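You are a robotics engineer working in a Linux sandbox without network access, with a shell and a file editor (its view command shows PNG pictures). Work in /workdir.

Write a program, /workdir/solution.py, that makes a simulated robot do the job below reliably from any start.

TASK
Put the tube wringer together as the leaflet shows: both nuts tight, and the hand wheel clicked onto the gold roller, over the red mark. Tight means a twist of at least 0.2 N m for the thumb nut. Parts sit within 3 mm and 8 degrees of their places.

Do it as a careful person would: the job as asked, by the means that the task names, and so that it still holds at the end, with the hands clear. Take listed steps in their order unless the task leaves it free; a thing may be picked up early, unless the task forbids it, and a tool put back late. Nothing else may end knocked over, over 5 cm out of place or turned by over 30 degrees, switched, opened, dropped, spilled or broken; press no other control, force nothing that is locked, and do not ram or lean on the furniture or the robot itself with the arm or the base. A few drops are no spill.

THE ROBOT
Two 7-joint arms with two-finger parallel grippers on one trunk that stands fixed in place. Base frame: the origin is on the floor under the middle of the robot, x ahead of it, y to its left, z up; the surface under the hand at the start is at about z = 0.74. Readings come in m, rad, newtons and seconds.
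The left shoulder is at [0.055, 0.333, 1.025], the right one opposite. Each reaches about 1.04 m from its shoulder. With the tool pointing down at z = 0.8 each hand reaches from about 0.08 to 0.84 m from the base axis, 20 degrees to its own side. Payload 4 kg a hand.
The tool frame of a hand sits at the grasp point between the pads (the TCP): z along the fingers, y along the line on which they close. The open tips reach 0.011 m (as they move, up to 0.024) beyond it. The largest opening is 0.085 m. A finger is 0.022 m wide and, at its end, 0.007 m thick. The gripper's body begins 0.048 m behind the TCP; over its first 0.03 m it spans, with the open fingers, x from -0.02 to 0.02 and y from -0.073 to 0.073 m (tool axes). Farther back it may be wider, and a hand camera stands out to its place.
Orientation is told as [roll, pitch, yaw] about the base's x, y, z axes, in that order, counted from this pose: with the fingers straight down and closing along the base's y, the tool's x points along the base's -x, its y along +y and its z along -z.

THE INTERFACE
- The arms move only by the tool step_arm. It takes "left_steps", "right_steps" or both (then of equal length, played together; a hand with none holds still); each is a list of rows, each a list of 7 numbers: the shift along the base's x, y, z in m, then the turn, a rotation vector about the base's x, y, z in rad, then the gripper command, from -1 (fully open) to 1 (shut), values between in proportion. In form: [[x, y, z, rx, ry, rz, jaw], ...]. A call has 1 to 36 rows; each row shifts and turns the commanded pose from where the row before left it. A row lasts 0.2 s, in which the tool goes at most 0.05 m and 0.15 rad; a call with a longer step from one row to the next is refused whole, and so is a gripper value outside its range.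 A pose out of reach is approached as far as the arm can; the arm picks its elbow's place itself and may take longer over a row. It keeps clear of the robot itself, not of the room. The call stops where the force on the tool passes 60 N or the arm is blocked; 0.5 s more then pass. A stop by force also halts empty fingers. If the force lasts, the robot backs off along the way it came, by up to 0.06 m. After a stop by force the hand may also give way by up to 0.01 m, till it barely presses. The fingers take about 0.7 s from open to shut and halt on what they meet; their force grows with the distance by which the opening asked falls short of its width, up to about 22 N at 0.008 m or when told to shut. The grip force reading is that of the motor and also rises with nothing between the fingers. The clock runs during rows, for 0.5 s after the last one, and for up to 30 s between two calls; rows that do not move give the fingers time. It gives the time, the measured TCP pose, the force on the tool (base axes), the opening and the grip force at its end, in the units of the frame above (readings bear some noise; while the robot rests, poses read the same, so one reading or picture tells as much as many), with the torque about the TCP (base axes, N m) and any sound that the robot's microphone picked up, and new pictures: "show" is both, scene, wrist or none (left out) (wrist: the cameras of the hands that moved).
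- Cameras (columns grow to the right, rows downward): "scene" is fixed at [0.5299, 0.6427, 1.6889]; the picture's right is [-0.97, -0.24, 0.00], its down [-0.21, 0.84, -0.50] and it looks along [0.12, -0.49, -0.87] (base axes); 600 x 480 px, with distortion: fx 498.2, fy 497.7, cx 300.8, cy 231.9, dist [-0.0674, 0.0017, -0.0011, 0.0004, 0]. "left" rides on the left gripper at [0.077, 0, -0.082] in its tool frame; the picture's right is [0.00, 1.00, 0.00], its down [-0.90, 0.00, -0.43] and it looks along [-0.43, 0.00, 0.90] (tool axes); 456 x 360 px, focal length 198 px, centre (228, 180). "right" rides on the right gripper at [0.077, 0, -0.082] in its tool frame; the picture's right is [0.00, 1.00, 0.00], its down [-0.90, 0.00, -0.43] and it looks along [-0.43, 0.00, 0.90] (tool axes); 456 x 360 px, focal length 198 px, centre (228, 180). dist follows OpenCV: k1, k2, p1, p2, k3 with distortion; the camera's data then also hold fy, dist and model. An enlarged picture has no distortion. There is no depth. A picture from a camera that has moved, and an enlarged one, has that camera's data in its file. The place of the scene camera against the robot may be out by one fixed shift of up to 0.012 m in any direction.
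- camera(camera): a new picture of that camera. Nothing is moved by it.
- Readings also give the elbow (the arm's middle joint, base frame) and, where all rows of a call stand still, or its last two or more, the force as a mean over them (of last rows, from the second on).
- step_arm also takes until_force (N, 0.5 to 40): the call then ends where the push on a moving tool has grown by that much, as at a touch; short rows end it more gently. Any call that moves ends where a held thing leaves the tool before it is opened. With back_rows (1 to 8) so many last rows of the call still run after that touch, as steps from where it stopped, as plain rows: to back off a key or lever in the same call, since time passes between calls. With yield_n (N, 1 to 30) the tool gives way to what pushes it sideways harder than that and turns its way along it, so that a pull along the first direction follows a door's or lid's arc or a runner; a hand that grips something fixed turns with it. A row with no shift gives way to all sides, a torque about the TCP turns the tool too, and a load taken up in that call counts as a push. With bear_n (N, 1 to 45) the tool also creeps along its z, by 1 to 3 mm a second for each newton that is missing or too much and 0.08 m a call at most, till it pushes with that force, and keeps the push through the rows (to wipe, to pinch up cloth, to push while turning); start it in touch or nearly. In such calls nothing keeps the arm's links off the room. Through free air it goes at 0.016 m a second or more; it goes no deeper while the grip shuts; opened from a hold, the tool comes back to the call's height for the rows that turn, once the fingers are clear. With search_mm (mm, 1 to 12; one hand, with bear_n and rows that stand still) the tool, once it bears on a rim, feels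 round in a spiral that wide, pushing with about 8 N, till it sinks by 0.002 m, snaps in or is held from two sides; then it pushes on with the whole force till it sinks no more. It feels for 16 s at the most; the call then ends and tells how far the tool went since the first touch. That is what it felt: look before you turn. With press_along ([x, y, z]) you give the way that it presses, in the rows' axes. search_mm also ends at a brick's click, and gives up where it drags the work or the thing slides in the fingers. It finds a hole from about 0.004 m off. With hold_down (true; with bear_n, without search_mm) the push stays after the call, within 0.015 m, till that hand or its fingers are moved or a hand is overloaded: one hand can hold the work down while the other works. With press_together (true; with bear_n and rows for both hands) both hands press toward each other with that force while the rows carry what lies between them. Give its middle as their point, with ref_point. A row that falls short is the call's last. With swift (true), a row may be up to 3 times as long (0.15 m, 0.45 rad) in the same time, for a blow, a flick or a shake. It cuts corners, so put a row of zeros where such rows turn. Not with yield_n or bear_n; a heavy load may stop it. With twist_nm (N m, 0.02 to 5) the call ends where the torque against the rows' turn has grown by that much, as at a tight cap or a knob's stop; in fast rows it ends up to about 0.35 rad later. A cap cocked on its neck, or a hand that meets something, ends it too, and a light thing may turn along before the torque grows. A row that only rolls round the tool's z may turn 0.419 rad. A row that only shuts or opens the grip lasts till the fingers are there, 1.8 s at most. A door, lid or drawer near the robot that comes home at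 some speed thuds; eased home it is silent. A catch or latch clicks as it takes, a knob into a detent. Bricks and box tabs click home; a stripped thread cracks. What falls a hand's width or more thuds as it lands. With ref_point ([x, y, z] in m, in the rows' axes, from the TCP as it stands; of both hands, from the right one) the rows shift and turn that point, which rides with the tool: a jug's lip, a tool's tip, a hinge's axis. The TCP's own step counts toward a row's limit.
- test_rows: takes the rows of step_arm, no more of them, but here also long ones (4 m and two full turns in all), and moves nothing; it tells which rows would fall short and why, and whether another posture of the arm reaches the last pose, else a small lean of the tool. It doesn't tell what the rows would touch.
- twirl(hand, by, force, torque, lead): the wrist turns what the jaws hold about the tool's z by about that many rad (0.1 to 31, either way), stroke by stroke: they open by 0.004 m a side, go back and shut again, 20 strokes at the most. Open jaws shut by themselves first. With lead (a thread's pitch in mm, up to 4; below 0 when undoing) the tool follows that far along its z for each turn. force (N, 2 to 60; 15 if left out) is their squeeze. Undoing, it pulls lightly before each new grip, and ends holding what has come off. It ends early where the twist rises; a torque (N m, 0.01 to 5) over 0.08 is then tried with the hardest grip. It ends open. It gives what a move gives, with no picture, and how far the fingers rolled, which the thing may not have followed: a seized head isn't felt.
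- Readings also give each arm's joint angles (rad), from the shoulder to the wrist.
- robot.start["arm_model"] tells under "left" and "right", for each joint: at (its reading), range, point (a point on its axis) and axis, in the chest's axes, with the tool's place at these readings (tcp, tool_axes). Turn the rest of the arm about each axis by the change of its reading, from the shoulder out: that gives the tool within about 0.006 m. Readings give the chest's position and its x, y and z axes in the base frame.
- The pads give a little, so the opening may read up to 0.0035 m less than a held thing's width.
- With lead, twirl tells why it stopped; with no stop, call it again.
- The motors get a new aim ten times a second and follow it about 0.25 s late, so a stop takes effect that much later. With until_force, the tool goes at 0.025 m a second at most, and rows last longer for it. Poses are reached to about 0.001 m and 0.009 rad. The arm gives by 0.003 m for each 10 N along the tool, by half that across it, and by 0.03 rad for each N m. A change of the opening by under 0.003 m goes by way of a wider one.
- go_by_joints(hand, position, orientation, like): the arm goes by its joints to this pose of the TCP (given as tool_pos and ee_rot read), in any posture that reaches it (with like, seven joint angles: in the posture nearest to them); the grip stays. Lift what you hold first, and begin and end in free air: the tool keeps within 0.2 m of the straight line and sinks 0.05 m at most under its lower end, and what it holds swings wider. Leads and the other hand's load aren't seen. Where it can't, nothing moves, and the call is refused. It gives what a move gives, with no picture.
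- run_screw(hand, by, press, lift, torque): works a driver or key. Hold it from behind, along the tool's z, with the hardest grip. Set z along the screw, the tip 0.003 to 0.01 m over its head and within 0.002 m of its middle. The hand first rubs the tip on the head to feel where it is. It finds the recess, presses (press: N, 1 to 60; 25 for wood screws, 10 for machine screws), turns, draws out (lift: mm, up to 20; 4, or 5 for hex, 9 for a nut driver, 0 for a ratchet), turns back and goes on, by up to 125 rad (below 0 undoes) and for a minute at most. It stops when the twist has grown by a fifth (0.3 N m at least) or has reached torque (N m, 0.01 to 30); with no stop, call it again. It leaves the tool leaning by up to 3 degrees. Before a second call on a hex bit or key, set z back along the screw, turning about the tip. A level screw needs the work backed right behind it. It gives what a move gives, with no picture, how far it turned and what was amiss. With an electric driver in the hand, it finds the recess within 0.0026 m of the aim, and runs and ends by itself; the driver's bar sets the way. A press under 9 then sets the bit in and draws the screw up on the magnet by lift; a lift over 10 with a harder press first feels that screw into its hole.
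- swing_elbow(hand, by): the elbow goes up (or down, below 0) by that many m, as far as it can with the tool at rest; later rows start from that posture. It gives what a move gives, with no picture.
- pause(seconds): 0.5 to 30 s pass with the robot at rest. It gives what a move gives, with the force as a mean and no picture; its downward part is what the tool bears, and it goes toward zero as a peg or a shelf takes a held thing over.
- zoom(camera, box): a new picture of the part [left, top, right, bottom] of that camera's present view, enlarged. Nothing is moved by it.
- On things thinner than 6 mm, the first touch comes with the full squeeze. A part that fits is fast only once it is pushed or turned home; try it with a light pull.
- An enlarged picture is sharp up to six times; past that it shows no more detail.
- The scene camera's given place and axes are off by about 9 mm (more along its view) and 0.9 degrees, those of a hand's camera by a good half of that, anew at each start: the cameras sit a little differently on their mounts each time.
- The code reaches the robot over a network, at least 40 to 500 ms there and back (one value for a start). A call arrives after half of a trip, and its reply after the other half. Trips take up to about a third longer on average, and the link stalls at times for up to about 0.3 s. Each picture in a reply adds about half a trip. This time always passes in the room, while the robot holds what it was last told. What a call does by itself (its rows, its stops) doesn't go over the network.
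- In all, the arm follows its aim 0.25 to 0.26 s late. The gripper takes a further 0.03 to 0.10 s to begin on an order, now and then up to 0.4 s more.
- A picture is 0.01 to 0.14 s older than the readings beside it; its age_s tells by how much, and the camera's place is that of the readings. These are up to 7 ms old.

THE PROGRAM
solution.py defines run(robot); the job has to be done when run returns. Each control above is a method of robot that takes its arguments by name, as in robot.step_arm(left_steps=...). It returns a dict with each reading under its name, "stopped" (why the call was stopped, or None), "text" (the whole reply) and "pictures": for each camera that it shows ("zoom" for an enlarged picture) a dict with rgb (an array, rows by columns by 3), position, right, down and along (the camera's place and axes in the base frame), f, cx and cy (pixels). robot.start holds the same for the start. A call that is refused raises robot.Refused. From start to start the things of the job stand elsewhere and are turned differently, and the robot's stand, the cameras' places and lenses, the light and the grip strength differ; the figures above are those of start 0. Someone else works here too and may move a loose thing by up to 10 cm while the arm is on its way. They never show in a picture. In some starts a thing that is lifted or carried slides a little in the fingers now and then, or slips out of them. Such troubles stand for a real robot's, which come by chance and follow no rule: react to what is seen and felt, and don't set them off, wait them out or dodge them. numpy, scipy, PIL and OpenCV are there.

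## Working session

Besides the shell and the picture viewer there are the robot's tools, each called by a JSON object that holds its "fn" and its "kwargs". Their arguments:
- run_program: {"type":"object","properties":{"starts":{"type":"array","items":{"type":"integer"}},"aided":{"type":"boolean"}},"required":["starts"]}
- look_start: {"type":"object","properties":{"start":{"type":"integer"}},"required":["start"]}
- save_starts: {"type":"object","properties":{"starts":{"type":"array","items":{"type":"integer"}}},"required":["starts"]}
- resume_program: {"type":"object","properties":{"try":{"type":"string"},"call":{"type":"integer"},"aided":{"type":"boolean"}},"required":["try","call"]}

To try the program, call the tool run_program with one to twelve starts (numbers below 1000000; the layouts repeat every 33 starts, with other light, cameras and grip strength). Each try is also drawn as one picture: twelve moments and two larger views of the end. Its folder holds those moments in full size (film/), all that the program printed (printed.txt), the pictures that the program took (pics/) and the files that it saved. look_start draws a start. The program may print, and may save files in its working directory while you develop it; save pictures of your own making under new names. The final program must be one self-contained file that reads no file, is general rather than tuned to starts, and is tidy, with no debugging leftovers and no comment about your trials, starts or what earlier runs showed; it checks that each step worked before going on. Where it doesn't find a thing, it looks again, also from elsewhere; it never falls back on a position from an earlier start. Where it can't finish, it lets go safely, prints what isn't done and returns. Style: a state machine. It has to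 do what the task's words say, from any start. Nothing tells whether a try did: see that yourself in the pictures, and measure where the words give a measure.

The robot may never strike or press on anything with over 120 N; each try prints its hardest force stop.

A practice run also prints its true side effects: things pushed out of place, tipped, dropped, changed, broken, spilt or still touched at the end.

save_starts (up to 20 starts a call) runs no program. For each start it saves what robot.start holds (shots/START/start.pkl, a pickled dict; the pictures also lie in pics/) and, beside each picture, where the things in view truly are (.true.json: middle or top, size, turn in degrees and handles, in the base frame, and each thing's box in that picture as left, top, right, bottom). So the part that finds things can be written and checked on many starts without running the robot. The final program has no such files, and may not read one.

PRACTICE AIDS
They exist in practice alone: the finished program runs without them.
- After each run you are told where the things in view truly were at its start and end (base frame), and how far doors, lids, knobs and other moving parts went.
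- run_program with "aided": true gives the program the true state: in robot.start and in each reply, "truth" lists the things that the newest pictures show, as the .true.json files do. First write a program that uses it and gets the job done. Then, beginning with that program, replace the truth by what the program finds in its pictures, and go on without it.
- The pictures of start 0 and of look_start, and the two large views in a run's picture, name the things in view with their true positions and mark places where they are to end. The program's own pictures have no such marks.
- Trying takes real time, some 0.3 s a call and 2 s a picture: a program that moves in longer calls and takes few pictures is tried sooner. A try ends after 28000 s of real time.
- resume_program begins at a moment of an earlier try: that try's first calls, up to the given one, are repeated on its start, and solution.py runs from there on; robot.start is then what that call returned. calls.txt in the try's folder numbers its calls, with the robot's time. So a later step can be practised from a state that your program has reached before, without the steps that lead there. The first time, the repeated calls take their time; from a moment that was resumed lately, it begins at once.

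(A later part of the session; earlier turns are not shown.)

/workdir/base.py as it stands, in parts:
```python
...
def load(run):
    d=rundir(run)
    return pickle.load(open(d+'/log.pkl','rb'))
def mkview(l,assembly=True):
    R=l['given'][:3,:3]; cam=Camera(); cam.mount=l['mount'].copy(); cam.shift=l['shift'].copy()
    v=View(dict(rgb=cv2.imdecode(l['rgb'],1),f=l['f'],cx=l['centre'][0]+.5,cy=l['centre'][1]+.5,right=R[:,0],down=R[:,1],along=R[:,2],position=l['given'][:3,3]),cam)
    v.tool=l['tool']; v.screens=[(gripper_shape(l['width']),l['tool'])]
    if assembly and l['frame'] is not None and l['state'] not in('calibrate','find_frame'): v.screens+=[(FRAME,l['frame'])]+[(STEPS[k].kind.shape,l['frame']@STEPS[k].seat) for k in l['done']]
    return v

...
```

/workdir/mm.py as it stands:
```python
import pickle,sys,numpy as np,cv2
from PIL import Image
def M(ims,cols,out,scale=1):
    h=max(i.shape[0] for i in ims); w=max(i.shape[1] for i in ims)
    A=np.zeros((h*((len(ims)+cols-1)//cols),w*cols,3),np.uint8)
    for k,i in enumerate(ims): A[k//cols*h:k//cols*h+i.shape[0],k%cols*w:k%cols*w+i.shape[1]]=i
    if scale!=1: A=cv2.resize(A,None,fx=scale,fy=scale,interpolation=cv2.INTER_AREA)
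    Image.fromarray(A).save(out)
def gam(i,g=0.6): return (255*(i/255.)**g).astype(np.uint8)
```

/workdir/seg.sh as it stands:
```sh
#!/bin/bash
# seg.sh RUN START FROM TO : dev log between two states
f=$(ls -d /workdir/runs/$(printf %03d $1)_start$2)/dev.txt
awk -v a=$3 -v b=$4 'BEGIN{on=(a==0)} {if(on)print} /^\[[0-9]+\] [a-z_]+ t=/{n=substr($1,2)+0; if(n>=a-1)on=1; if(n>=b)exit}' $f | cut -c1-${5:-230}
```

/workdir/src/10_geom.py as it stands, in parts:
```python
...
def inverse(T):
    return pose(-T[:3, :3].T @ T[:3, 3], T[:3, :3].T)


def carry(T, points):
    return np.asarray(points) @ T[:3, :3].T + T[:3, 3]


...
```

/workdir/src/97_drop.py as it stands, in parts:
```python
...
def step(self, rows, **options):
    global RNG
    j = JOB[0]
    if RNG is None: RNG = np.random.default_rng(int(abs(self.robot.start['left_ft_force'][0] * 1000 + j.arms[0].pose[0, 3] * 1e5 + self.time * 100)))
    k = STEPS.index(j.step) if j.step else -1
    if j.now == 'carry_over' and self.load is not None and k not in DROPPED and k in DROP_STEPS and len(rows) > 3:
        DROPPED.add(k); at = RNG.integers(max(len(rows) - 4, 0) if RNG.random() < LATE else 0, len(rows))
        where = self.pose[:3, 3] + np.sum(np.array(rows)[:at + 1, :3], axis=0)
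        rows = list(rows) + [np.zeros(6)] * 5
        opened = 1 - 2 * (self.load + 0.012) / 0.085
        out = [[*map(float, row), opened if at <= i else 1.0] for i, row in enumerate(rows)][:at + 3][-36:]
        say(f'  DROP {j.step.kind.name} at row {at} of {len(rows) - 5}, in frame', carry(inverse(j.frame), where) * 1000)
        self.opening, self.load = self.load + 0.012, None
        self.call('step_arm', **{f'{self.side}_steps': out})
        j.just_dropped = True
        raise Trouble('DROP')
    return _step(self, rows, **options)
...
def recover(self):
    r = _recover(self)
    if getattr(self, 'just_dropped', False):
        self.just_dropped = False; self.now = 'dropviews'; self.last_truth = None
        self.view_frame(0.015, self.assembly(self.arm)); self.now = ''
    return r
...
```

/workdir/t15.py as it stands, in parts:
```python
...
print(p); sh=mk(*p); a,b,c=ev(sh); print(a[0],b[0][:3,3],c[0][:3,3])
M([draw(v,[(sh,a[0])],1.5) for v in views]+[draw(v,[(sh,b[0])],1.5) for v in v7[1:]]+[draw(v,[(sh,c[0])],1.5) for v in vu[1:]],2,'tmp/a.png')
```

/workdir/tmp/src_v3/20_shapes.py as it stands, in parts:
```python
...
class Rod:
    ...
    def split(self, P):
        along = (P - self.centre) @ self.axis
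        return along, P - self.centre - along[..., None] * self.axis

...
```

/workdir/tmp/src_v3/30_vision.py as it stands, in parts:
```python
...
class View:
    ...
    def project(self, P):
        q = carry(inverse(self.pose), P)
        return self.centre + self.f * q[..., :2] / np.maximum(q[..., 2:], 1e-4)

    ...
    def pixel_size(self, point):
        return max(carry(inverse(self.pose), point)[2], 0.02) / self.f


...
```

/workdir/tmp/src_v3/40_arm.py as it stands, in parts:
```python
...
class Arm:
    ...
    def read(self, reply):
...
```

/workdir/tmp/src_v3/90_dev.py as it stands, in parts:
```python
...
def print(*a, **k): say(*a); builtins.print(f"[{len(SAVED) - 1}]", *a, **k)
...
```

{"fn": "run_program", "kwargs": {"starts": [0,1,2,3,4,5,6,7,8,10,12,16], "aided": true}}

```text
start 0: the program ran to its end; ended at 733 s after 138 calls; force stops 0; side effects: none; picture: runs/014_start0/film.png
truly, at the start (base frame, m): gold roller middle [0.626, -0.156, 0.761], turned 26.0 degrees; silver roller middle [0.692, -0.158, 0.761], turned -4.0 degrees; pressure block middle [0.723, 0.283, 0.755], turned 16.0 degrees; pressure block middle [0.805, 0.317, 0.755], turned 85.0 degrees; wringer bridge middle [0.659, 0.436, 0.752], turned -76.0 degrees; hand wheel middle [0.764, -0.172, 0.769], turned 169.0 degrees; thumb nut middle [0.638, 0.254, 0.747], turned 119.0 degrees; thumb nut middle [0.847, 0.045, 0.747], turned -11.0 degrees; blue painting middle [0.626, -0.45, 0.748], turned -86.0 degrees
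truly, at the end (base frame, m): gold roller middle [0.716, 0.062, 0.833], turned -174.0 degrees; silver roller middle [0.692, -0.158, 0.761], turned -112.0 degrees; pressure block middle [0.723, 0.283, 0.755], turned 16.0 degrees; pressure block middle [0.805, 0.317, 0.755], turned 85.0 degrees; wringer bridge middle [0.659, 0.436, 0.752], turned -76.0 degrees; hand wheel middle [0.764, -0.172, 0.769], turned 169.0 degrees; thumb nut middle [0.638, 0.254, 0.747], turned 119.0 degrees; thumb nut middle [0.847, 0.045, 0.747], turned -11.0 degrees; blue painting middle [0.626, -0.45, 0.748], turned -86.0 degrees
[9] Trouble: no way to take the gold roller to its place
[12] Trouble: no way to take the gold roller to its place
[15] Trouble: no gold roller was seen
[18] Trouble: no gold roller was seen
[21] Trouble: no gold roller was seen
[24] Trouble: no gold roller was seen
[25] LOST gold roller
[26] Not fitted: gold roller, silver roller, pressure block, pressure block, bridge, thumb nut, thumb nut, hand wheel.

start 1: the program ran to its end; ended at 1078 s after 478 calls; force stops 0; side effects: none; picture: runs/014_start1/film.png
truly, at the start (base frame, m): gold roller middle [0.515, -0.259, 0.761], turned 16.0 degrees; silver roller middle [0.579, -0.273, 0.761], turned -14.0 degrees; pressure block middle [0.591, -0.105, 0.755], turned -169.0 degrees; pressure block middle [0.368, -0.053, 0.755], turned -20.0 degrees; wringer bridge middle [0.458, 0.206, 0.752], turned -96.0 degrees; hand wheel middle [0.647, -0.3, 0.769], turned 158.0 degrees; thumb nut middle [0.591, -0.013, 0.747], turned 9.0 degrees; thumb nut middle [0.635, -0.062, 0.747], turned -5.0 degrees; roller rest middle [0.584, -0.274, 0.746], turned -112.0 degrees
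truly, at the end (base frame, m): gold roller middle [0.516, -0.037, 0.775], turned 180.0 degrees; silver roller middle [0.516, -0.026, 0.801], turned 0.0 degrees; pressure block middle [0.516, 0.026, 0.821], turned -180.0 degrees; pressure block middle [0.367, -0.125, 0.755], turned -45.0 degrees; wringer bridge middle [0.458, 0.206, 0.752], turned -96.0 degrees; hand wheel middle [0.648, -0.3, 0.769], turned 158.0 degrees; thumb nut middle [0.591, -0.013, 0.747], turned 9.0 degrees; thumb nut middle [0.635, -0.062, 0.747], turned -5.0 degrees; roller rest middle [0.585, -0.275, 0.746], turned -112.0 degrees; blue painting middle [0.426, -0.6, 0.748], turned -86.0 degrees; green painting middle [0.556, -0.6, 0.748], turned -93.0 degrees
 arm fell short
[105] Trouble: the arm fell short
[106] Trouble: the arm fell short
[107] Trouble: the arm fell short
[108] Trouble: the arm fell short
[109] Trouble: the arm fell short
[110] Trouble: the arm fell short
[111] Trouble: the arm fell short
[112] Trouble: the arm fell short
[113] Trouble: the arm fell short
[114] Trouble: the arm fell short
[115] Trouble: the arm fell short
[116] Trouble: the arm fell short
[117] Trouble: the arm fell short
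[118] Trouble: the arm fell short
[118] LOST thumb nut
[120] Trouble: the arm fell short
[121] Trouble: the arm fell short
[122] Trouble: the arm fell short
[123] Trouble: the arm fell short
[124] Trouble: the arm fell short
[125] Trouble: the arm fell short
[126] Trouble: the arm fell short
[127] Trouble: the arm fell short
[128] Trouble: the arm fell short
[129] Trouble: the arm fell short
[130] Trouble: the arm fell short
[131] Trouble: the arm fell short
[132] Trouble: the arm fell short
[133] Trouble: the arm fell short
[134] Trouble: the arm fell short
[135] Trouble: the arm fell short
[136] Trouble: the arm fell short
[137] Trouble: the arm fell short
[138] Trouble: the arm fell short
[139] Trouble: the arm fell short
[140] Trouble: the arm fell short
[141] Trouble: the arm fell short
[142] Trouble: the arm fell short
[143] Trouble: the arm fell short
[144] Trouble: the arm fell short
[145] Trouble: the arm fell short
[145] LOST thumb nut
[146] Trouble: the arm fell short
[147] Trouble: the arm fell short
[148] Trouble: the arm fell short
[149] Trouble: the arm fell short
[150] Trouble: the arm fell short
[151] Trouble: the arm fell short
[152] Trouble: the arm fell short
[153] Trouble: the arm fell short
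[154] Trouble: the arm fell short
[155] Trouble: the arm fell short
[156] Trouble: the arm fell short
[157] Trouble: the arm fell short
[158] Trouble: the arm fell short
[159] Trouble: the arm fell short
[160] Trouble: the arm fell short
[161] Trouble: the arm fell short
[162] Trouble: the arm fell short
[163] Trouble: the arm fell short
[164] Trouble: the arm fell short
[165] Trouble: the arm fell short
[166] Trouble: the arm fell short
[167] Trouble: the arm fell short
[168] Trouble: the arm fell short
[169] Trouble: the arm fell short
[170] Trouble: the arm fell short
[171] Trouble: the arm fell short
[172] Trouble: the arm fell short
[172] LOST hand wheel
[173] Trouble: the arm fell short
[173] Trouble: go_by_joints was refused: it found no way there; nothing moved
[173] Not fitted: hand wheel.

start 2: the program ran to its end; ended at 940 s after 218 calls; force stops 0; side effects: none; picture: runs/014_start2/film.png
truly, at the start (base frame, m): gold roller middle [0.597, -0.257, 0.761], turned 72.0 degrees; silver roller middle [0.644, -0.211, 0.761], turned 42.0 degrees; pressure block middle [0.448, -0.043, 0.755], turned 54.0 degrees; pressure block middle [0.733, 0.022, 0.755], turned -156.0 degrees; wringer bridge middle [0.575, 0.311, 0.752], turned -32.0 degrees; hand wheel middle [0.704, -0.17, 0.769], turned -145.0 degrees; thumb nut middle [0.496, -0.024, 0.747], turned 27.0 degrees; thumb nut middle [0.505, 0.045, 0.747], turned -168.0 degrees
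truly, at the end (base frame, m): gold roller middle [0.616, 0.037, 0.775], turned 0.0 degrees; silver roller middle [0.616, 0.025, 0.801], turned 180.0 degrees; pressure block middle [0.448, -0.043, 0.755], turned 54.0 degrees; pressure block middle [0.733, 0.022, 0.755], turned -156.0 degrees; wringer bridge middle [0.575, 0.311, 0.752], turned -32.0 degrees; hand wheel middle [0.704, -0.17, 0.769], turned -145.0 degrees; thumb nut middle [0.496, -0.024, 0.747], turned 27.0 degrees; thumb nut middle [0.501, 0.045, 0.747], turned -167.0 degrees; blue painting middle [0.526, -0.55, 0.748], turned -86.0 degrees; green painting middle [0.656, -0.55, 0.748], turned -93.0 degrees; crimson swatch middle [0.604, 0.677, 0.75], turned -96.0 degrees
[23] Trouble: no way to take the silver roller to its place
[26] Trouble: no way to take the silver roller to its place
[29] Trouble: no silver roller was seen
[32] Trouble: no silver roller was seen
[35] Trouble: no silver roller was seen
[38] Trouble: no silver roller was seen
[41] Trouble: no silver roller was seen
[42] LOST silver roller
[43] Not fitted: silver roller, pressure block, pressure block, bridge, thumb nut, thumb nut, hand wheel.

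start 3: the program ran to its end; ended at 900 s after 223 calls; force stops 0; side effects: none; picture: runs/014_start3/film.png
truly, at the start (base frame, m): gold roller middle [0.399, -0.234, 0.761], turned 38.0 degrees; silver roller middle [0.464, -0.222, 0.761], turned 8.0 degrees; pressure block middle [0.4, 0.248, 0.755], turned -162.0 degrees; pressure block middle [0.325, 0.068, 0.755], turned 91.0 degrees; wringer bridge middle [0.545, 0.273, 0.752], turned 17.0 degrees; hand wheel middle [0.537, -0.222, 0.769], turned -180.0 degrees; thumb nut middle [0.616, 0.007, 0.747], turned 146.0 degrees; thumb nut middle [0.643, -0.075, 0.747], turned -51.0 degrees; roller rest middle [0.469, -0.222, 0.746], turned -90.0 degrees; tube wringer leaflet middle [0.805, 0.094, 0.873], turned -96.0 degrees
truly, at the end (base frame, m): gold roller middle [0.516, -0.035, 0.775], turned 0.0 degrees; silver roller middle [0.516, -0.025, 0.815], turned 21.0 degrees; pressure block middle [0.4, 0.248, 0.755], turned -162.0 degrees; pressure block middle [0.325, 0.068, 0.755], turned 91.0 degrees; wringer bridge middle [0.545, 0.273, 0.752], turned 17.0 degrees; hand wheel middle [0.537, -0.222, 0.769], turned -180.0 degrees; thumb nut middle [0.616, 0.007, 0.747], turned 146.0 degrees; thumb nut middle [0.643, -0.075, 0.747], turned -51.0 degrees; blue painting middle [0.426, -0.6, 0.748], turned -86.0 degrees; crimson swatch middle [0.504, 0.628, 0.75], turned -96.0 degrees; green painting middle [0.556, -0.6, 0.748], turned -93.0 degrees; navy swatch middle [0.573, 0.629, 0.75], turned -96.0 degrees; roller rest middle [0.469, -0.222, 0.746], turned -90.0 degrees; mint swatch middle [0.504, 0.713, 0.75], turned -90.0 degrees; orange swatch middle [0.635, 0.626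, 0.75], turned -94.0 degrees
[22] Trouble: the silver roller is not where it was seen
[25] Trouble: no way to take the silver roller to its place
[28] Trouble: no silver roller was seen
[31] Trouble: no silver roller was seen
[34] Trouble: no silver roller was seen
[37] Trouble: no silver roller was seen
[40] Trouble: no silver roller was seen
[40] LOST silver roller
[41] Not fitted: silver roller, pressure block, pressure block, bridge, thumb nut, thumb nut, hand wheel.

start 4: the program ran to its end; ended at 2508 s after 714 calls; force stops 0; side effects: wring block1 on the floor; picture: runs/014_start4/film.png
truly, at the start (base frame, m): gold roller middle [0.504, -0.199, 0.761], turned 16.0 degrees; silver roller middle [0.568, -0.213, 0.761], turned -14.0 degrees; pressure block middle [0.452, 0.199, 0.755], turned 105.0 degrees; pressure block middle [0.628, 0.197, 0.755], turned -19.0 degrees; wringer bridge middle [0.483, 0.348, 0.752], turned 0.0 degrees; hand wheel middle [0.636, -0.24, 0.769], turned 158.0 degrees; thumb nut middle [0.473, 0.036, 0.747], turned 138.0 degrees; thumb nut middle [0.762, 0.167, 0.747], turned 30.0 degrees; roller rest middle [0.573, -0.215, 0.746], turned -112.0 degrees
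truly, at the end (base frame, m): gold roller middle [0.566, 0.015, 0.775], turned 0.0 degrees; silver roller middle [0.566, 0.026, 0.801], turned -180.0 degrees; pressure block middle [0.322, 0.039, 0.015], turned 173.0 degrees; pressure block middle [0.566, 0.076, 0.821], turned -90.0 degrees; wringer bridge middle [0.567, 0.024, 0.849], turned 90.0 degrees; hand wheel middle [0.566, -0.053, 0.775], turned -180.0 degrees; thumb nut middle [0.55, 0.046, 0.856], turned 72.0 degrees; thumb nut middle [0.547, 0.076, 0.859], turned 40.0 degrees; blue painting middle [0.476, -0.55, 0.748], turned -86.0 degrees; green painting middle [0.606, -0.55, 0.748], turned -93.0 degrees; crimson swatch middle [0.554, 0.677, 0.75], turned -96.0 degrees
[34] Trouble: the pressure block is not where it was seen
[38] Trouble: the pressure block is not where it was seen
[48] Trouble: the pressure block is not where it was seen
[54] Trouble: the pressure block is not where it was seen
[58] Trouble: the pressure block is not where it was seen
[62] Trouble: the pressure block is not where it was seen
[66] Trouble: the pressure block is not where it was seen
[69] Trouble: no pressure block was seen
[72] Trouble: no pressure block was seen
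[72] LOST pressure block
[74] Trouble: the bridge is not where it was seen
[102] Trouble: the thumb nut is not where it was seen
[106] Trouble: the thumb nut is not where it was seen
[110] Trouble: the thumb nut is not where it was seen
[114] Trouble: the thumb nut is not where it was seen
[118] Trouble: the thumb nut is not where it was seen
[122] Trouble: the thumb nut is not where it was seen
[125] Trouble: no thumb nut was seen
[126] LOST thumb nut
[140] The tube wringer is assembled.

start 5: the program ran to its end; ended at 785 s after 145 calls; force stops 0; side effects: none; picture: runs/014_start5/film.png
truly, at the start (base frame, m): gold roller middle [0.587, -0.14, 0.761], turned 38.0 degrees; silver roller middle [0.652, -0.128, 0.761], turned 9.0 degrees; pressure block middle [0.621, -0.02, 0.755], turned -23.0 degrees; pressure block middle [0.784, 0.24, 0.755], turned 171.0 degrees; wringer bridge middle [0.859, 0.404, 0.752], turned 121.0 degrees; hand wheel middle [0.725, -0.126, 0.769], turned -179.0 degrees; thumb nut middle [0.524, 0.1, 0.747], turned -88.0 degrees; thumb nut middle [0.595, 0.252, 0.747], turned 85.0 degrees; roller rest middle [0.657, -0.128, 0.746], turned -89.0 degrees
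truly, at the end (base frame, m): gold roller middle [0.666, 0.114, 0.775], turned 161.0 degrees; silver roller middle [0.652, -0.128, 0.761], turned 99.0 degrees; pressure block middle [0.621, -0.02, 0.755], turned -23.0 degrees; pressure block middle [0.784, 0.24, 0.755], turned 171.0 degrees; wringer bridge middle [0.859, 0.404, 0.752], turned 121.0 degrees; hand wheel middle [0.725, -0.126, 0.769], turned -179.0 degrees; thumb nut middle [0.524, 0.1, 0.747], turned -88.0 degrees; thumb nut middle [0.595, 0.252, 0.747], turned 85.0 degrees; blue painting middle [0.576, -0.45, 0.748], turned -86.0 degrees
[10] Trouble: the gold roller is not where it was seen
[14] Trouble: the gold roller is not where it was seen
[17] Trouble: no gold roller was seen
[20] Trouble: no gold roller was seen
[23] Trouble: no gold roller was seen
[25] LOST gold roller
[26] Not fitted: gold roller, silver roller, pressure block, pressure block, bridge, thumb nut, thumb nut, hand wheel.

start 6: the program ran to its end; ended at 795 s after 155 calls; force stops 0; side effects: none; picture: runs/014_start6/film.png
truly, at the start (base frame, m): gold roller middle [0.474, -0.208, 0.761], turned 50.0 degrees; silver roller middle [0.536, -0.184, 0.761], turned 20.0 degrees; pressure block middle [0.672, 0.117, 0.755], turned 162.0 degrees; pressure block middle [0.685, 0.166, 0.755], turned 137.0 degrees; wringer bridge middle [0.566, 0.225, 0.752], turned -159.0 degrees; hand wheel middle [0.607, -0.168, 0.769], turned -168.0 degrees; thumb nut middle [0.484, 0.058, 0.747], turned 105.0 degrees; thumb nut middle [0.673, 0.01, 0.747], turned 11.0 degrees; roller rest middle [0.54, -0.183, 0.746], turned -78.0 degrees
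truly, at the end (base frame, m): gold roller middle [0.566, 0.013, 0.775], turned 0.0 degrees; silver roller middle [0.535, -0.184, 0.761], turned -168.0 degrees; pressure block middle [0.672, 0.117, 0.755], turned 162.0 degrees; pressure block middle [0.685, 0.166, 0.755], turned 137.0 degrees; wringer bridge middle [0.566, 0.225, 0.752], turned -159.0 degrees; hand wheel middle [0.606, -0.168, 0.769], turned -168.0 degrees; thumb nut middle [0.484, 0.058, 0.747], turned 105.0 degrees; thumb nut middle [0.673, 0.01, 0.747], turned 11.0 degrees; blue painting middle [0.476, -0.55, 0.748], turned -86.0 degrees; green painting middle [0.606, -0.55, 0.748], turned -93.0 degrees; crimson swatch middle [0.554, 0.677, 0.75], turned -96.0 degrees
[10] Trouble: the gold roller is not where it was seen
[14] Trouble: the gold roller is not where it was seen
[17] Trouble: no gold roller was seen
[20] Trouble: no gold roller was seen
[23] Trouble: no gold roller was seen
[25] LOST gold roller
[26] Not fitted: gold roller, silver roller, pressure block, pressure block, bridge, thumb nut, thumb nut, hand wheel.

start 7: the program ran to its end; ended at 2628 s after 742 calls; force stops 0; side effects: none; picture: runs/014_start7/film.png
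truly, at the start (base frame, m): gold roller middle [0.629, -0.214, 0.761], turned 35.0 degrees; silver roller middle [0.695, -0.206, 0.761], turned 6.0 degrees; pressure block middle [0.412, -0.044, 0.755], turned 132.0 degrees; pressure block middle [0.529, -0.079, 0.755], turned -33.0 degrees; wringer bridge middle [0.624, 0.214, 0.752], turned -7.0 degrees; hand wheel middle [0.768, -0.208, 0.769], turned 178.0 degrees; thumb nut middle [0.753, 0.1, 0.747], turned 101.0 degrees; thumb nut middle [0.776, 0.163, 0.747], turned -7.0 degrees
truly, at the end (base frame, m): gold roller middle [0.616, -0.035, 0.775], turned 1.0 degrees; silver roller middle [0.616, -0.024, 0.801], turned 180.0 degrees; pressure block middle [0.576, -0.055, 0.755], turned -5.0 degrees; pressure block middle [0.616, 0.025, 0.821], turned 90.0 degrees; wringer bridge middle [0.725, -0.009, 0.752], turned -105.0 degrees; hand wheel middle [0.616, -0.103, 0.775], turned 180.0 degrees; thumb nut middle [0.64, 0.093, 0.752], turned 160.0 degrees; thumb nut middle [0.597, 0.026, 0.859], turned -21.0 degrees; blue painting middle [0.526, -0.6, 0.748], turned -86.0 degrees; crimson swatch middle [0.604, 0.627, 0.75], turned -96.0 degrees
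[49] Trouble: no way to take the pressure block to its place
[51] Trouble: the arm fell short
[55] Trouble: the pressure block is not where it was seen
[59] Trouble: the pressure block is not where it was seen
[63] Trouble: the pressure block is not where it was seen
[64] LOST pressure block
[72] Trouble: the bridge is not where it was seen
[75] Trouble: no bridge was seen
[78] Trouble: no bridge was seen
[81] Trouble: no bridge was seen
[84] Trouble: no bridge was seen
[87] Trouble: no bridge was seen
[90] Trouble: no bridge was seen
[91] LOST bridge
[105] Trouble: the thumb nut is not where it was seen
[109] Trouble: the thumb nut is not where it was seen
[115] Trouble: the thumb nut is not where it was seen
[118] Trouble: no thumb nut was seen
[121] Trouble: no thumb nut was seen
[124] Trouble: no thumb nut was seen
[127] Trouble: no thumb nut was seen
[129] LOST thumb nut
[153] The tube wringer is assembled.

start 8: the program ran to its end; ended at 760 s after 138 calls; force stops 0; side effects: none; picture: runs/014_start8/film.png
truly, at the start (base frame, m): gold roller middle [0.297, -0.693, 0.761], turned 26.0 degrees; silver roller middle [0.362, -0.695, 0.761], turned -4.0 degrees; pressure block middle [0.522, -0.643, 0.755], turned -10.0 degrees; pressure block middle [0.55, -0.293, 0.755], turned 132.0 degrees; wringer bridge middle [0.673, -0.267, 0.752], turned 77.0 degrees; hand wheel middle [0.434, -0.71, 0.769], turned 168.0 degrees; thumb nut middle [0.403, -0.376, 0.747], turned -132.0 degrees; thumb nut middle [0.392, -0.504, 0.747], turned 57.0 degrees; roller rest middle [0.367, -0.696, 0.746], turned -102.0 degrees
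truly, at the end (base frame, m): gold roller middle [0.336, -0.663, 0.761], turned -101.0 degrees; silver roller middle [0.362, -0.695, 0.761], turned -86.0 degrees; pressure block middle [0.522, -0.643, 0.755], turned -10.0 degrees; pressure block middle [0.55, -0.293, 0.755], turned 132.0 degrees; wringer bridge middle [0.673, -0.267, 0.752], turned 77.0 degrees; hand wheel middle [0.434, -0.71, 0.769], turned 168.0 degrees; thumb nut middle [0.403, -0.376, 0.747], turned -132.0 degrees; thumb nut middle [0.392, -0.504, 0.747], turned 57.0 degrees; roller rest middle [0.367, -0.696, 0.746], turned -102.0 degrees
[9] Trouble: no way to take the gold roller to its place
[12] Trouble: no way to take the gold roller to its place
[15] Trouble: no way to take the gold roller to its place
[18] Trouble: no gold roller was seen
[21] Trouble: no gold roller was seen
[24] Trouble: no gold roller was seen
[25] LOST gold roller
[26] Not fitted: gold roller, silver roller, pressure block, pressure block, bridge, thumb nut, thumb nut, hand wheel.

start 10: the program ran to its end; ended at 352 s after 94 calls; force stops 0; side effects: none; picture: runs/014_start10/film.png
truly, at the start (base frame, m): gold roller middle [0.549, -0.348, 0.761], turned 65.0 degrees; silver roller middle [0.602, -0.309, 0.761], turned 35.0 degrees; pressure block middle [0.71, 0.019, 0.755], turned 146.0 degrees; pressure block middle [0.644, 0.064, 0.755], turned -19.0 degrees; wringer bridge middle [0.496, 0.147, 0.752], turned 116.0 degrees; hand wheel middle [0.667, -0.275, 0.769], turned -153.0 degrees; thumb nut middle [0.436, -0.155, 0.747], turned 90.0 degrees; thumb nut middle [0.667, -0.005, 0.747], turned -86.0 degrees; roller rest middle [0.606, -0.306, 0.746], turned -63.0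 degrees
truly, at the end (base frame, m): gold roller middle [0.548, -0.213, 0.756], turned 152.0 degrees; silver roller middle [0.601, -0.307, 0.761], turned -128.0 degrees; pressure block middle [0.71, 0.019, 0.755], turned 146.0 degrees; pressure block middle [0.644, 0.064, 0.755], turned -19.0 degrees; wringer bridge middle [0.496, 0.147, 0.752], turned 116.0 degrees; hand wheel middle [0.667, -0.275, 0.769], turned -153.0 degrees; thumb nut middle [0.436, -0.155, 0.747], turned 90.0 degrees; thumb nut middle [0.667, -0.005, 0.747], turned -86.0 degrees; crimson swatch middle [0.554, 0.577, 0.75], turned -96.0 degrees; blue painting middle [0.476, -0.65, 0.748], turned -86.0 degrees; mint swatch middle [0.554, 0.662, 0.75], turned -90.0 degrees; navy swatch middle [0.623, 0.578, 0.75], turned -96.0 degrees; roller rest middle [0.606, -0.306, 0.746], turned -63.0 degrees; green painting middle [0.606, -0.65, 0.748], turned -93.0 degrees
[25] LOST gold roller
[26] Not fitted: gold roller, silver roller, pressure block, pressure block, bridge, thumb nut, thumb nut, hand wheel.

start 12: the program ran to its end; ended at 744 s after 138 calls; force stops 0; side effects: wring drive on the floor; picture: runs/014_start12/film.png
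truly, at the start (base frame, m): gold roller middle [0.489, -0.312, 0.761], turned 50.0 degrees; silver roller middle [0.55, -0.288, 0.761], turned 20.0 degrees; pressure block middle [0.732, 0.03, 0.755], turned -85.0 degrees; pressure block middle [0.836, 0.277, 0.755], turned -40.0 degrees; wringer bridge middle [0.488, 0.246, 0.752], turned -64.0 degrees; hand wheel middle [0.622, -0.272, 0.769], turned -168.0 degrees; thumb nut middle [0.51, -0.03, 0.747], turned -39.0 degrees; thumb nut middle [0.74, 0.074, 0.747], turned 116.0 degrees; roller rest middle [0.555, -0.287, 0.746], turned -78.0 degrees
truly, at the end (base frame, m): gold roller middle [0.266, -0.144, 0.028], turned -109.0 degrees; silver roller middle [0.551, -0.289, 0.761], turned -176.0 degrees; pressure block middle [0.732, 0.03, 0.755], turned -85.0 degrees; pressure block middle [0.836, 0.277, 0.755], turned -40.0 degrees; wringer bridge middle [0.488, 0.246, 0.752], turned -64.0 degrees; hand wheel middle [0.622, -0.272, 0.769], turned -168.0 degrees; thumb nut middle [0.51, -0.03, 0.747], turned -39.0 degrees; thumb nut middle [0.74, 0.074, 0.747], turned 116.0 degrees; blue painting middle [0.526, -0.6, 0.748], turned -86.0 degrees; roller rest middle [0.555, -0.287, 0.746], turned -78.0 degrees; crimson swatch middle [0.604, 0.627, 0.75], turned -96.0 degrees
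[9] Trouble: no gold roller was seen
[12] Trouble: no gold roller was seen
[15] Trouble: no gold roller was seen
[18] Trouble: no gold roller was seen
[21] Trouble: no gold roller was seen
[24] Trouble: no gold roller was seen
[25] LOST gold roller
[26] Not fitted: gold roller, silver roller, pressure block, pressure block, bridge, thumb nut, thumb nut, hand wheel.

start 16: the program ran to its end; ended at 786 s after 159 calls; force stops 0; side effects: none; picture: runs/014_start16/film.png
truly, at the start (base frame, m): gold roller middle [0.622, -0.167, 0.761], turned 24.0 degrees; silver roller middle [0.688, -0.171, 0.761], turned -6.0 degrees; pressure block middle [0.544, 0.158, 0.755], turned 95.0 degrees; pressure block middle [0.529, -0.041, 0.755], turned 19.0 degrees; wringer bridge middle [0.69, 0.271, 0.752], turned 29.0 degrees; hand wheel middle [0.759, -0.188, 0.769], turned 166.0 degrees; thumb nut middle [0.541, 0.073, 0.747], turned 125.0 degrees; thumb nut middle [0.762, 0.047, 0.747], turned -131.0 degrees; roller rest middle [0.692, -0.172, 0.746], turned -104.0 degrees
truly, at the end (base frame, m): gold roller middle [0.666, 0.014, 0.775], turned 36.0 degrees; silver roller middle [0.688, -0.171, 0.761], turned 179.0 degrees; pressure block middle [0.544, 0.158, 0.755], turned 95.0 degrees; pressure block middle [0.529, -0.041, 0.755], turned 19.0 degrees; wringer bridge middle [0.69, 0.271, 0.752], turned 29.0 degrees; hand wheel middle [0.759, -0.188, 0.769], turned 166.0 degrees; thumb nut middle [0.541, 0.073, 0.747], turned 125.0 degrees; thumb nut middle [0.762, 0.047, 0.747], turned -131.0 degrees; blue painting middle [0.576, -0.55, 0.748], turned -86.0 degrees
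[10] Trouble: the gold roller is not where it was seen
[13] Trouble: no way to take the gold roller to its place
[16] Trouble: no gold roller was seen
[19] Trouble: no gold roller was seen
[23] Trouble: the gold roller is not where it was seen
[25] LOST gold roller
[26] Not fitted: gold roller, silver roller, pressure block, pressure block, bridge, thumb nut, thumb nut, hand wheel.
```

```bash
cd /workdir && cat > drops.py <<'E'
from base import *
import re
R=sys.argv[1]
for d in sorted(glob.glob('runs/%03d_start*'%int(R)),key=lambda d:int(d.split('start')[1])):
    s=d.split('start')[1]; L=load(f'{R}:{s}'); txt=open(d+'/dev.txt').read()
    segs=txt.split('  DROP ')[1:]
    idx=[i for i,l in enumerate(L) if l['state']=='dropviews' and L[i-1]['state']!='dropviews']
    for seg,i in zip(segs,idx):
        head=seg.split('\n')[0]; name=head.split(' at row')[0]; F=L[i]['frame']
        pts={}
        for l in L[i:i+10]:
            if l['state'] not in('dropviews','survey'): break
            for t in l['truth'] or []:
                if name in t['name']: pts[tuple(np.round(t['centre'],2))]=np.round(carry(inverse(F),t['centre'])*1000).astype(int).tolist()
        n=re.findall(r'\[(\d+)\] recover',seg)[0]
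        print(s,f'[{n}] v{i}',re.sub(r'\s+',' ',re.sub(r'\.\d*','',head)).replace('at row','').replace('in frame',''),'->',list(pts.values()),'LOST' if 'LOST '+name in seg else 'ok', seg.count('Trouble')-1)
E
python3 drops.py 14
```

```text
0 [7] v13 gold roller  9 of 13,  [ 33 -11 165] -> [[63, 0, 93]] LOST 6
1 [7] v13 gold roller  7 of 11,  [ 37 0 165] -> [[218, -82, 13]] ok 0
1 [19] v32 silver roller  2 of 12,  [247 62 164] -> [[250, 64, 21]] ok 0
1 [31] v47 pressure block  11 of 15,  [-43 -15 177 ] -> [[80, 75, 15], [94, -157, 7]] LOST 130
2 [7] v17 gold roller  9 of 12,  [ 0 0 165 ] -> [[-14, -72, 17]] ok 0
2 [21] v34 silver roller  10 of 11,  [ 0 0 120 ] -> [[0, 0, 61]] LOST 7
3 [7] v13 gold roller  6 of 11,  [ 65 -39 164] -> [[95, -72, 14]] ok 0
3 [19] v32 silver roller  9 of 11,  [ 0 0 142] -> [[0, 0, 75]] LOST 7
4 [7] v13 gold roller  8 of 11,  [ 0 0 164 ] -> [[154, -122, 13]] ok 0
4 [19] v28 silver roller  4 of 28,  [216 0 165] -> [[214, 12, 21]] ok 0
4 [31] v43 pressure block  2 of 10,  [-176 -113 177] -> [[-14, -244, -725], [-172, 62, 15]] LOST 10
4 [81] v134 bridge  2 of 17,  [-309 -26 171] -> [[-310, -23, 12]] ok 0
4 [93] v149 thumb nut  34 of 36,  [-49 -21 162 ] -> [[-33, -18, 113], [-142, 196, 7]] LOST 7
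4 [131] v214 hand wheel  7 of 12,  [103 0 168 ] -> [[135, -94, 20]] ok 0
5 [7] v13 gold roller  11 of 12,  [ -0 -0 120 ] -> [[11, 0, 35]] LOST 5
6 [7] v13 gold roller  10 of 12,  [ -0 -0 144] -> [[12, 0, 35]] LOST 5
7 [7] v13 gold roller  2 of 10,  [175 13 165 ] -> [[188, 12, 21]] ok 0
7 [19] v28 silver roller  7 of 10,  [ 0 0 165 ] -> [[-15, -121, 13]] ok 0
7 [31] v44 pressure block  6 of 11,  [-27 -67 177] -> [[-158, -131, 7], [54, -87, 15]] ok 0
7 [47] v62 pressure block  8 of 12,  [ 22 -21 178 ] -> [[30, -40, 15], [-51, 0, 81]] LOST 5
7 [69] v104 bridge  12 of 16,  [-39 1 170] -> [[-15, 109, 12]] LOST 7
7 [96] v154 thumb nut  7 of 9,  [-51 -19 163 ] -> [[-118, 24, 12], [-187, 160, 7]] LOST 7
7 [134] v219 hand wheel  10 of 12,  [103 -0 79 ] -> [[142, -24, 16]] ok 0
8 [7] v13 gold roller  4 of 12,  [177 -15 165 ] -> [[206, -10, 21]] LOST 6
10 [7] v13 gold roller  7 of 12,  [ 74 -6 165] -> [[138, -18, 16]] LOST 0
12 [7] v13 gold roller  5 of 13,  [172 -81 165 ] -> [[116, -357, -710]] LOST 6
16 [7] v13 gold roller  9 of 10,  [ 0 0 120 ] -> [[11, 0, 35]] LOST 5
```

```bash
cd /workdir && cat > dv.py <<'E'
# dv.py RUN:START:INDEX ... : crops round the dropped part in the views that follow
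from base import *
ims=[]; N=int(sys.argv[1])
for a in sys.argv[2:]:
    r,s,i,*xyz=a.split(':'); L=load(f'{r}:{s}'); i=int(i); P=carry(L[i]['frame'],np.array(xyz,float)/1000); c=[]
    for k in range(i,min(i+14,len(L))):
        v=mkview(L[k],False); uv=v.project(P)
        if (uv>25).all() and (uv<v.size-25).all(): c.append((v.pixel_size(P),k,v,uv))
    for px,k,v,uv in sorted(c,key=lambda e:e[0])[:N]:
        n=int(0.15/px); im=cv2.resize(cv2.getRectSubPix(gam(v.rgb,0.7),(n,n),tuple(map(float,uv))),(300,300),interpolation=cv2.INTER_CUBIC); cv2.putText(im,f'{s} v{k}',(3,14),0,.5,(0,255,255),1); ims.append(im)
    while len(ims)%N: ims.append(np.zeros((300,300,3),np.uint8))
M(ims,6,'tmp/a.png')
E
python3 dv.py 2 14:0:13:63:0:93 14:3:32:0:0:75 14:4:149:-33:-18:113 14:7:62:30:-40:15 14:7:104:-15:109:12 14:7:154:-118:24:12 14:8:13:206:-10:21 14:10:13:138:-18:16 14:1:47:94:-157:7 14:2:17:-14:-72:17 14:4:214:135:-94:20 14:7:219:142:-24:16
```

```text
(no output)
```

View /workdir/tmp/a.png

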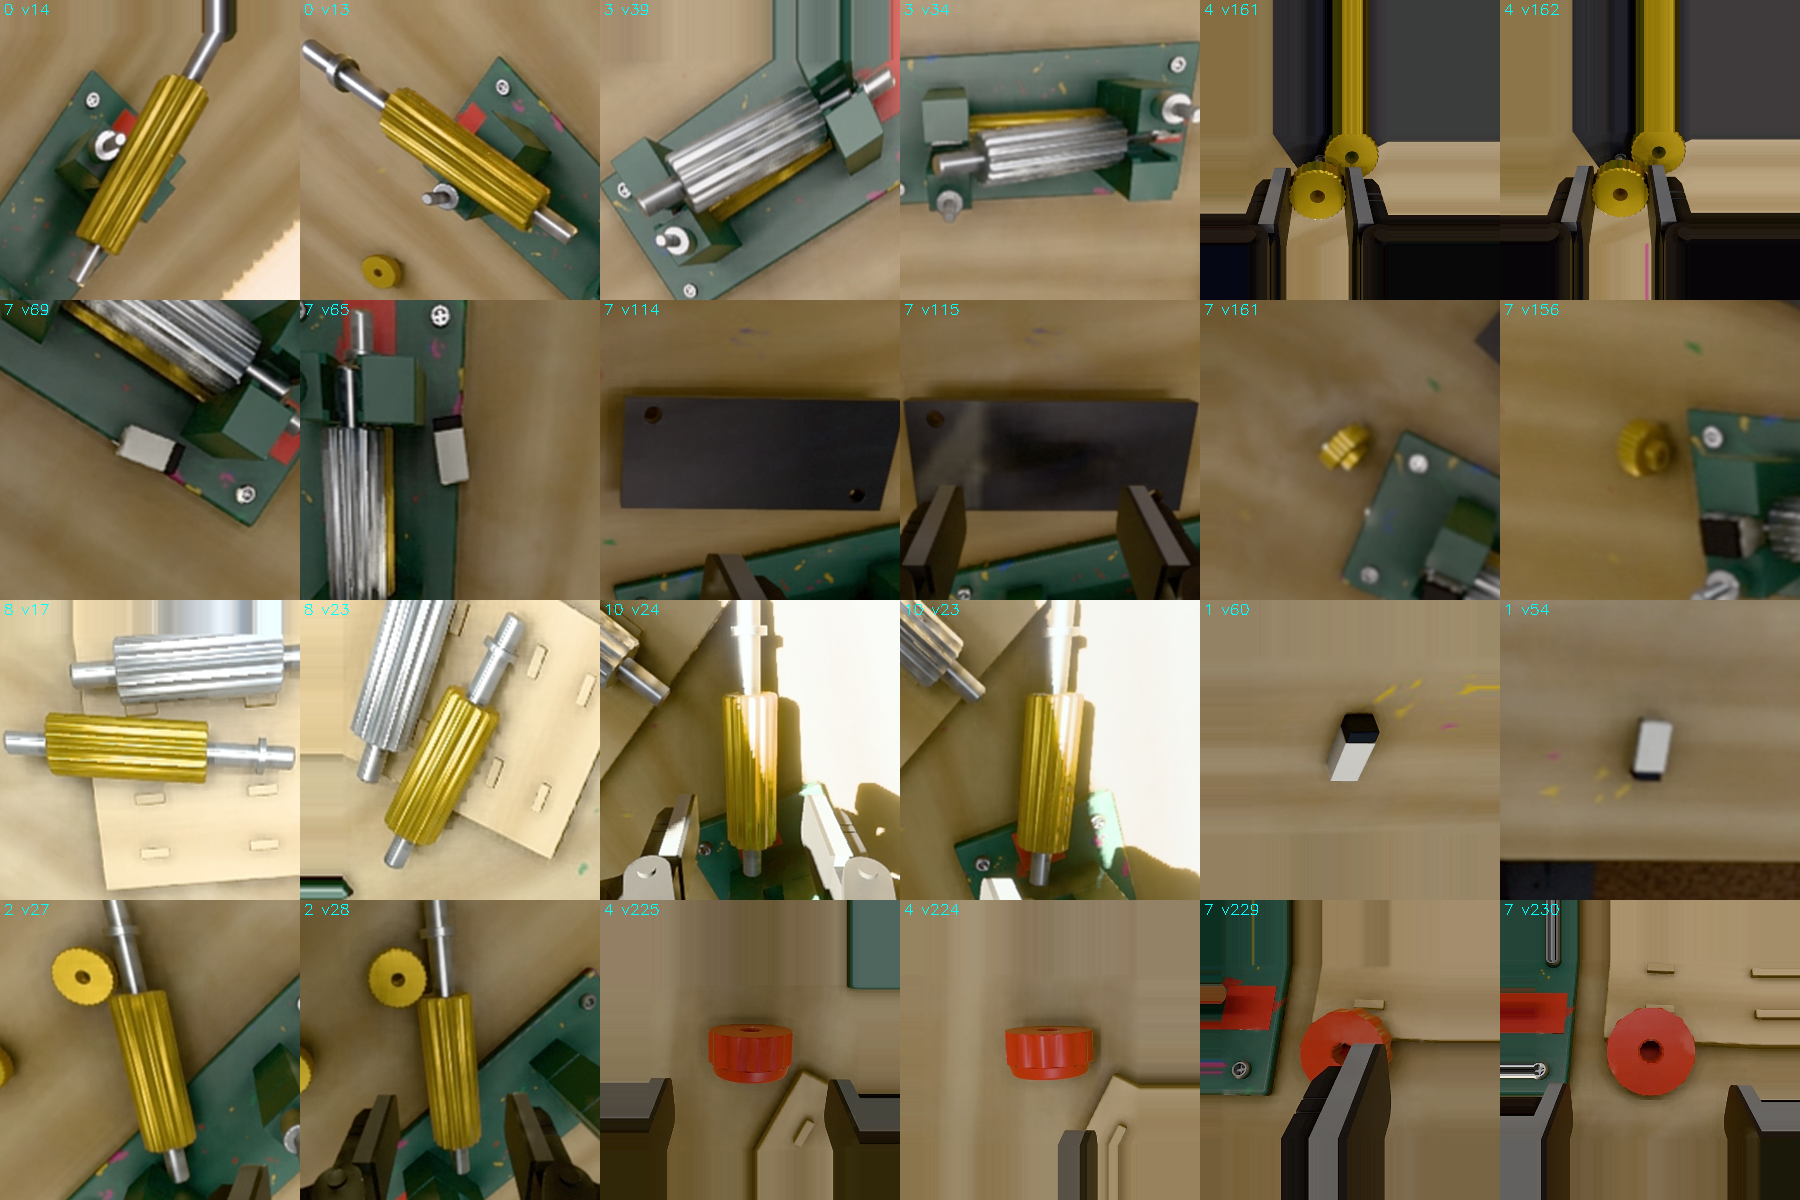

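```bash
cd /workdir && ./seg.sh 14 1 32 42 330 | grep -v "fit#" | cut -c1-420; echo ======; ./seg.sh 14 7 48 53 330; echo ======;  ./seg.sh 14 10 8 14 250
```

```text
    view#47 true [([0.591, -0.105, 0.755], -169.0), ([0.359, -0.119, 0.747], 87.0)]
[32] survey t=649 cpu=60.3 thumb nut/0 1.10 (0.6352,-0.0622,0.7470,-0.0); thumb nut/0 1.08 (0.5907,-0.0128,0.7470,-0.0); bridge/0 0.94 (0.4587,0.2055,0.7400,84.2); pressure block/0 0.82 (0.5911,-0.1056,0.7550,18.6); pressure block/1 0.79 (0.3608,-0.1192,0.7470,177.2); hand wheel/0 0.71 (0.6485,-0.3005,0.7688,-111.4)
[33] choose t=668 cpu=2.8 pressure block/0 0.82 (0.5911,-0.1056,0.7550,18.6) left cost 0.38 lean 0/0 spot None
    spot#58 0 0.88 (0.5914,-0.1047,0.7550,12.2); 0 0.71 (0.5923,-0.1042,0.7630,15.1); 1 0.52 (0.5898,-0.1051,0.7470,-165.3); 1 0.48 (0.5926,-0.1049,0.7550,-163.1)
[34] approach t=676 cpu=2.7 
    feel [ 0.19 -0.34 27.83] -> [ 0.59  1.36 -2.17] F [-0.3 -0.7  1. ]
    feel [129.69  75.17 -66.4 ] -> [129.99  74.57 -46.4 ] F [ 0.8  0.5 -0.1]
[35] pick t=692 cpu=0.1 w 0.0139 q [ 0.59  1.18 -0.31  0.68  0.29  1.32 -1.01]
[36] carry_over t=695 cpu=0.0 w 0.0139 q [ 0.37  0.77 -0.4   1.36  0.31  1.08 -0.81]
    view#59 true [([0.516, 0.025, 0.845], 180.0), ([0.359, -0.119, 0.747], 87.0)]
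     > 702s F [-0.5  0.4  2.3] T [0.04, 0.02, -0.01] w 0.0139 (0.5170,0.0262,0.8482,0.1) stopped in row 14 (left hand): TOUCH
    feel [ 0.3   0.56 18.01] -> [-0.34  0.36  0.01] F [-0.5  0.4  2.3]
[37] insert t=702 cpu=0.2 
     > 711s F [0.3 0.5 0.7] T [-0.01, -0.01, -0.02] w 0.0 (0.5149,0.0250,0.8596,0.1) stopped in row 11 (left hand): TOUCH
    feel [-0.54  0.25 23.87] -> [-0.94 -0.65  7.67] F [0.3 0.5 0.7]
[38] press_home t=712 cpu=0.0 
[39] choose t=712 cpu=8.9 pressure block/1 0.79 (0.3608,-0.1192,0.7470,177.2) left cost 2.65 lean 35/55 spot pressure block/0 1.00 (0.3662,-0.1253,0.7550,-45.0)
    view#60 true [([0.516, 0.026, 0.821], -180.0), ([0.359, -0.119, 0.747], 87.0)]
    spot#61 1 0.87 (0.3600,-0.1187,0.7470,176.7); 1 0.66 (0.3454,-0.1193,0.7550,169.1); 1 0.52 (0.3353,-0.1171,0.7470,-3.9); 1 0.48 (0.3246,-0.1162,0.7550,-3.8)
[40] approach t=732 cpu=2.7 
    feel [-15.43   0.18  23.72] -> [-0.13 -0.52  0.32] F [-0.7  0.1  0. ]
    feel [  0.   0. -20.] -> [0.1 0.5 0. ] F [-0.2  0.1 -0.3]
[41] pick t=742 cpu=0.0 w 0.0141 q [ 0.93  0.91 -0.61  1.83  1.46  1.04  0.74]
    view#62 true [([0.516, 0.026, 0.821], -180.0), ([0.366, -0.125, 0.769], -45.0)]
     > 758s F [-1.4 -0.6  0.4] T [0.04, 0.0, 0.0] w 0.0141 (0.3520,-0.1401,0.7663,44.8) stopped in row 10 (left hand): TOUCH
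    feel [ 0.43  0.47 20.25] -> [1.33 0.47 6.75] F [-1.4 -0.6  0.4]
     > 760s F [-0.6  0.7  0.8] T [-0.02, -0.02, 0.0] w 0.0219 (0.3467,-0.1453,0.7718,44.8) left hand out of reach, approached as far as the arm can: row 2 (row 2: the arm would meet the other arm; short by 0.011 m and 0.0 rad)
[42] set_down t=760 cpu=0.2 
======
    view#62 true [([0.576, -0.055, 0.755], -5.0), ([0.616, 0.026, 0.821], 90.0)]
[48] survey t=743 cpu=60.1 thumb nut/0 1.02 (0.7530,0.1005,0.7470,0.0); thumb nut/0 1.02 (0.7758,0.1632,0.7470,0.0); bridge/0 0.91 (0.6248,0.2147,0.7400,172.9); hand wheel/0 0.79 (0.7677,-0.2076,0.7688,-92.2); pressure block/0 0.57 (0.5768,-0.0680,0.7630,11.6)
[49] choose t=743 cpu=4.2 
Trouble: no way to take the pressure block to its place
[50] recover t=763 cpu=0.0 
[51] survey t=789 cpu=18.8 thumb nut/0 1.02 (0.7530,0.1005,0.7470,0.0); thumb nut/0 1.02 (0.7758,0.1632,0.7470,0.0); bridge/0 0.91 (0.6248,0.2147,0.7400,172.9); hand wheel/0 0.79 (0.7677,-0.2076,0.7688,-92.2); pressure block/0 0.57 (0.5768,-0.0680,0.7630,11.6)
Trouble: the arm fell short
[52] recover t=796 cpu=0.0 
[53] survey t=861 cpu=62.9 thumb nut/0 1.07 (0.7531,0.1001,0.7470,-0.0); thumb nut/0 1.06 (0.7759,0.1629,0.7470,-0.0); bridge/0 0.82 (0.6245,0.2152,0.7400,172.9); hand wheel/0 0.76 (0.7678,-0.2076,0.7688,-92.6); pressure block/0 0.59 (0.6560,0.0733,0.7630,-5.1)
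======
    view#13 true [([0.548, -0.213, 0.756], 152.0)]
[8] survey t=250 cpu=72.6 thumb nut/0 1.07 (0.6668,-0.0043,0.7470,0.0); bridge/0 0.91 (0.4955,0.1472,0.7400,115.9); pressure block/0 0.89 (0.7098,0.0192,0.7550,56.5); silver roller/0 0.85 (0.6007,-0.3068,0.7609,117.1); thumb nut/0 0.84 (0.4351,-0.154
[9] choose t=250 cpu=0.4 gold roller/0 0.77 (0.5525,-0.2030,0.7529,66.8) right cost 0.24 lean 0/0 spot None
    spot#24 0 0.66 (0.5517,-0.2027,0.7609,-111.4); 0 0.64 (0.5509,-0.2020,0.7529,-110.8); 0 0.62 (0.5518,-0.2026,0.7609,68.5); 0 0.60 (0.5525,-0.2006,0.7529,67.4)
[10] approach t=270 cpu=1.6 
[11] choose t=270 cpu=0.4 gold roller/0 0.77 (0.5509,-0.2020,0.7529,-110.8) right cost 0.55 lean 14/0 spot None
    spot#26 0 0.66 (0.5501,-0.2010,0.7609,65.6); 0 0.65 (0.5519,-0.2030,0.7529,67.2); 0 0.65 (0.5518,-0.2029,0.7529,-112.9); 0 0.63 (0.5501,-0.2012,0.7609,-114.4)
[12] approach t=281 cpu=1.4 
[13] choose t=281 cpu=0.3 gold roller/0 0.77 (0.5519,-0.2030,0.7529,67.2) right cost 0.24 lean 0/0 spot None
    spot#28 0 0.64 (0.5513,-0.2031,0.7609,-111.5); 0 0.63 (0.5504,-0.2023,0.7529,-110.8); 0 0.61 (0.5513,-0.2028,0.7609,68.4); 0 0.60 (0.5518,-0.2008,0.7529,66.7)
[14] approach t=292 cpu=1.5 
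```

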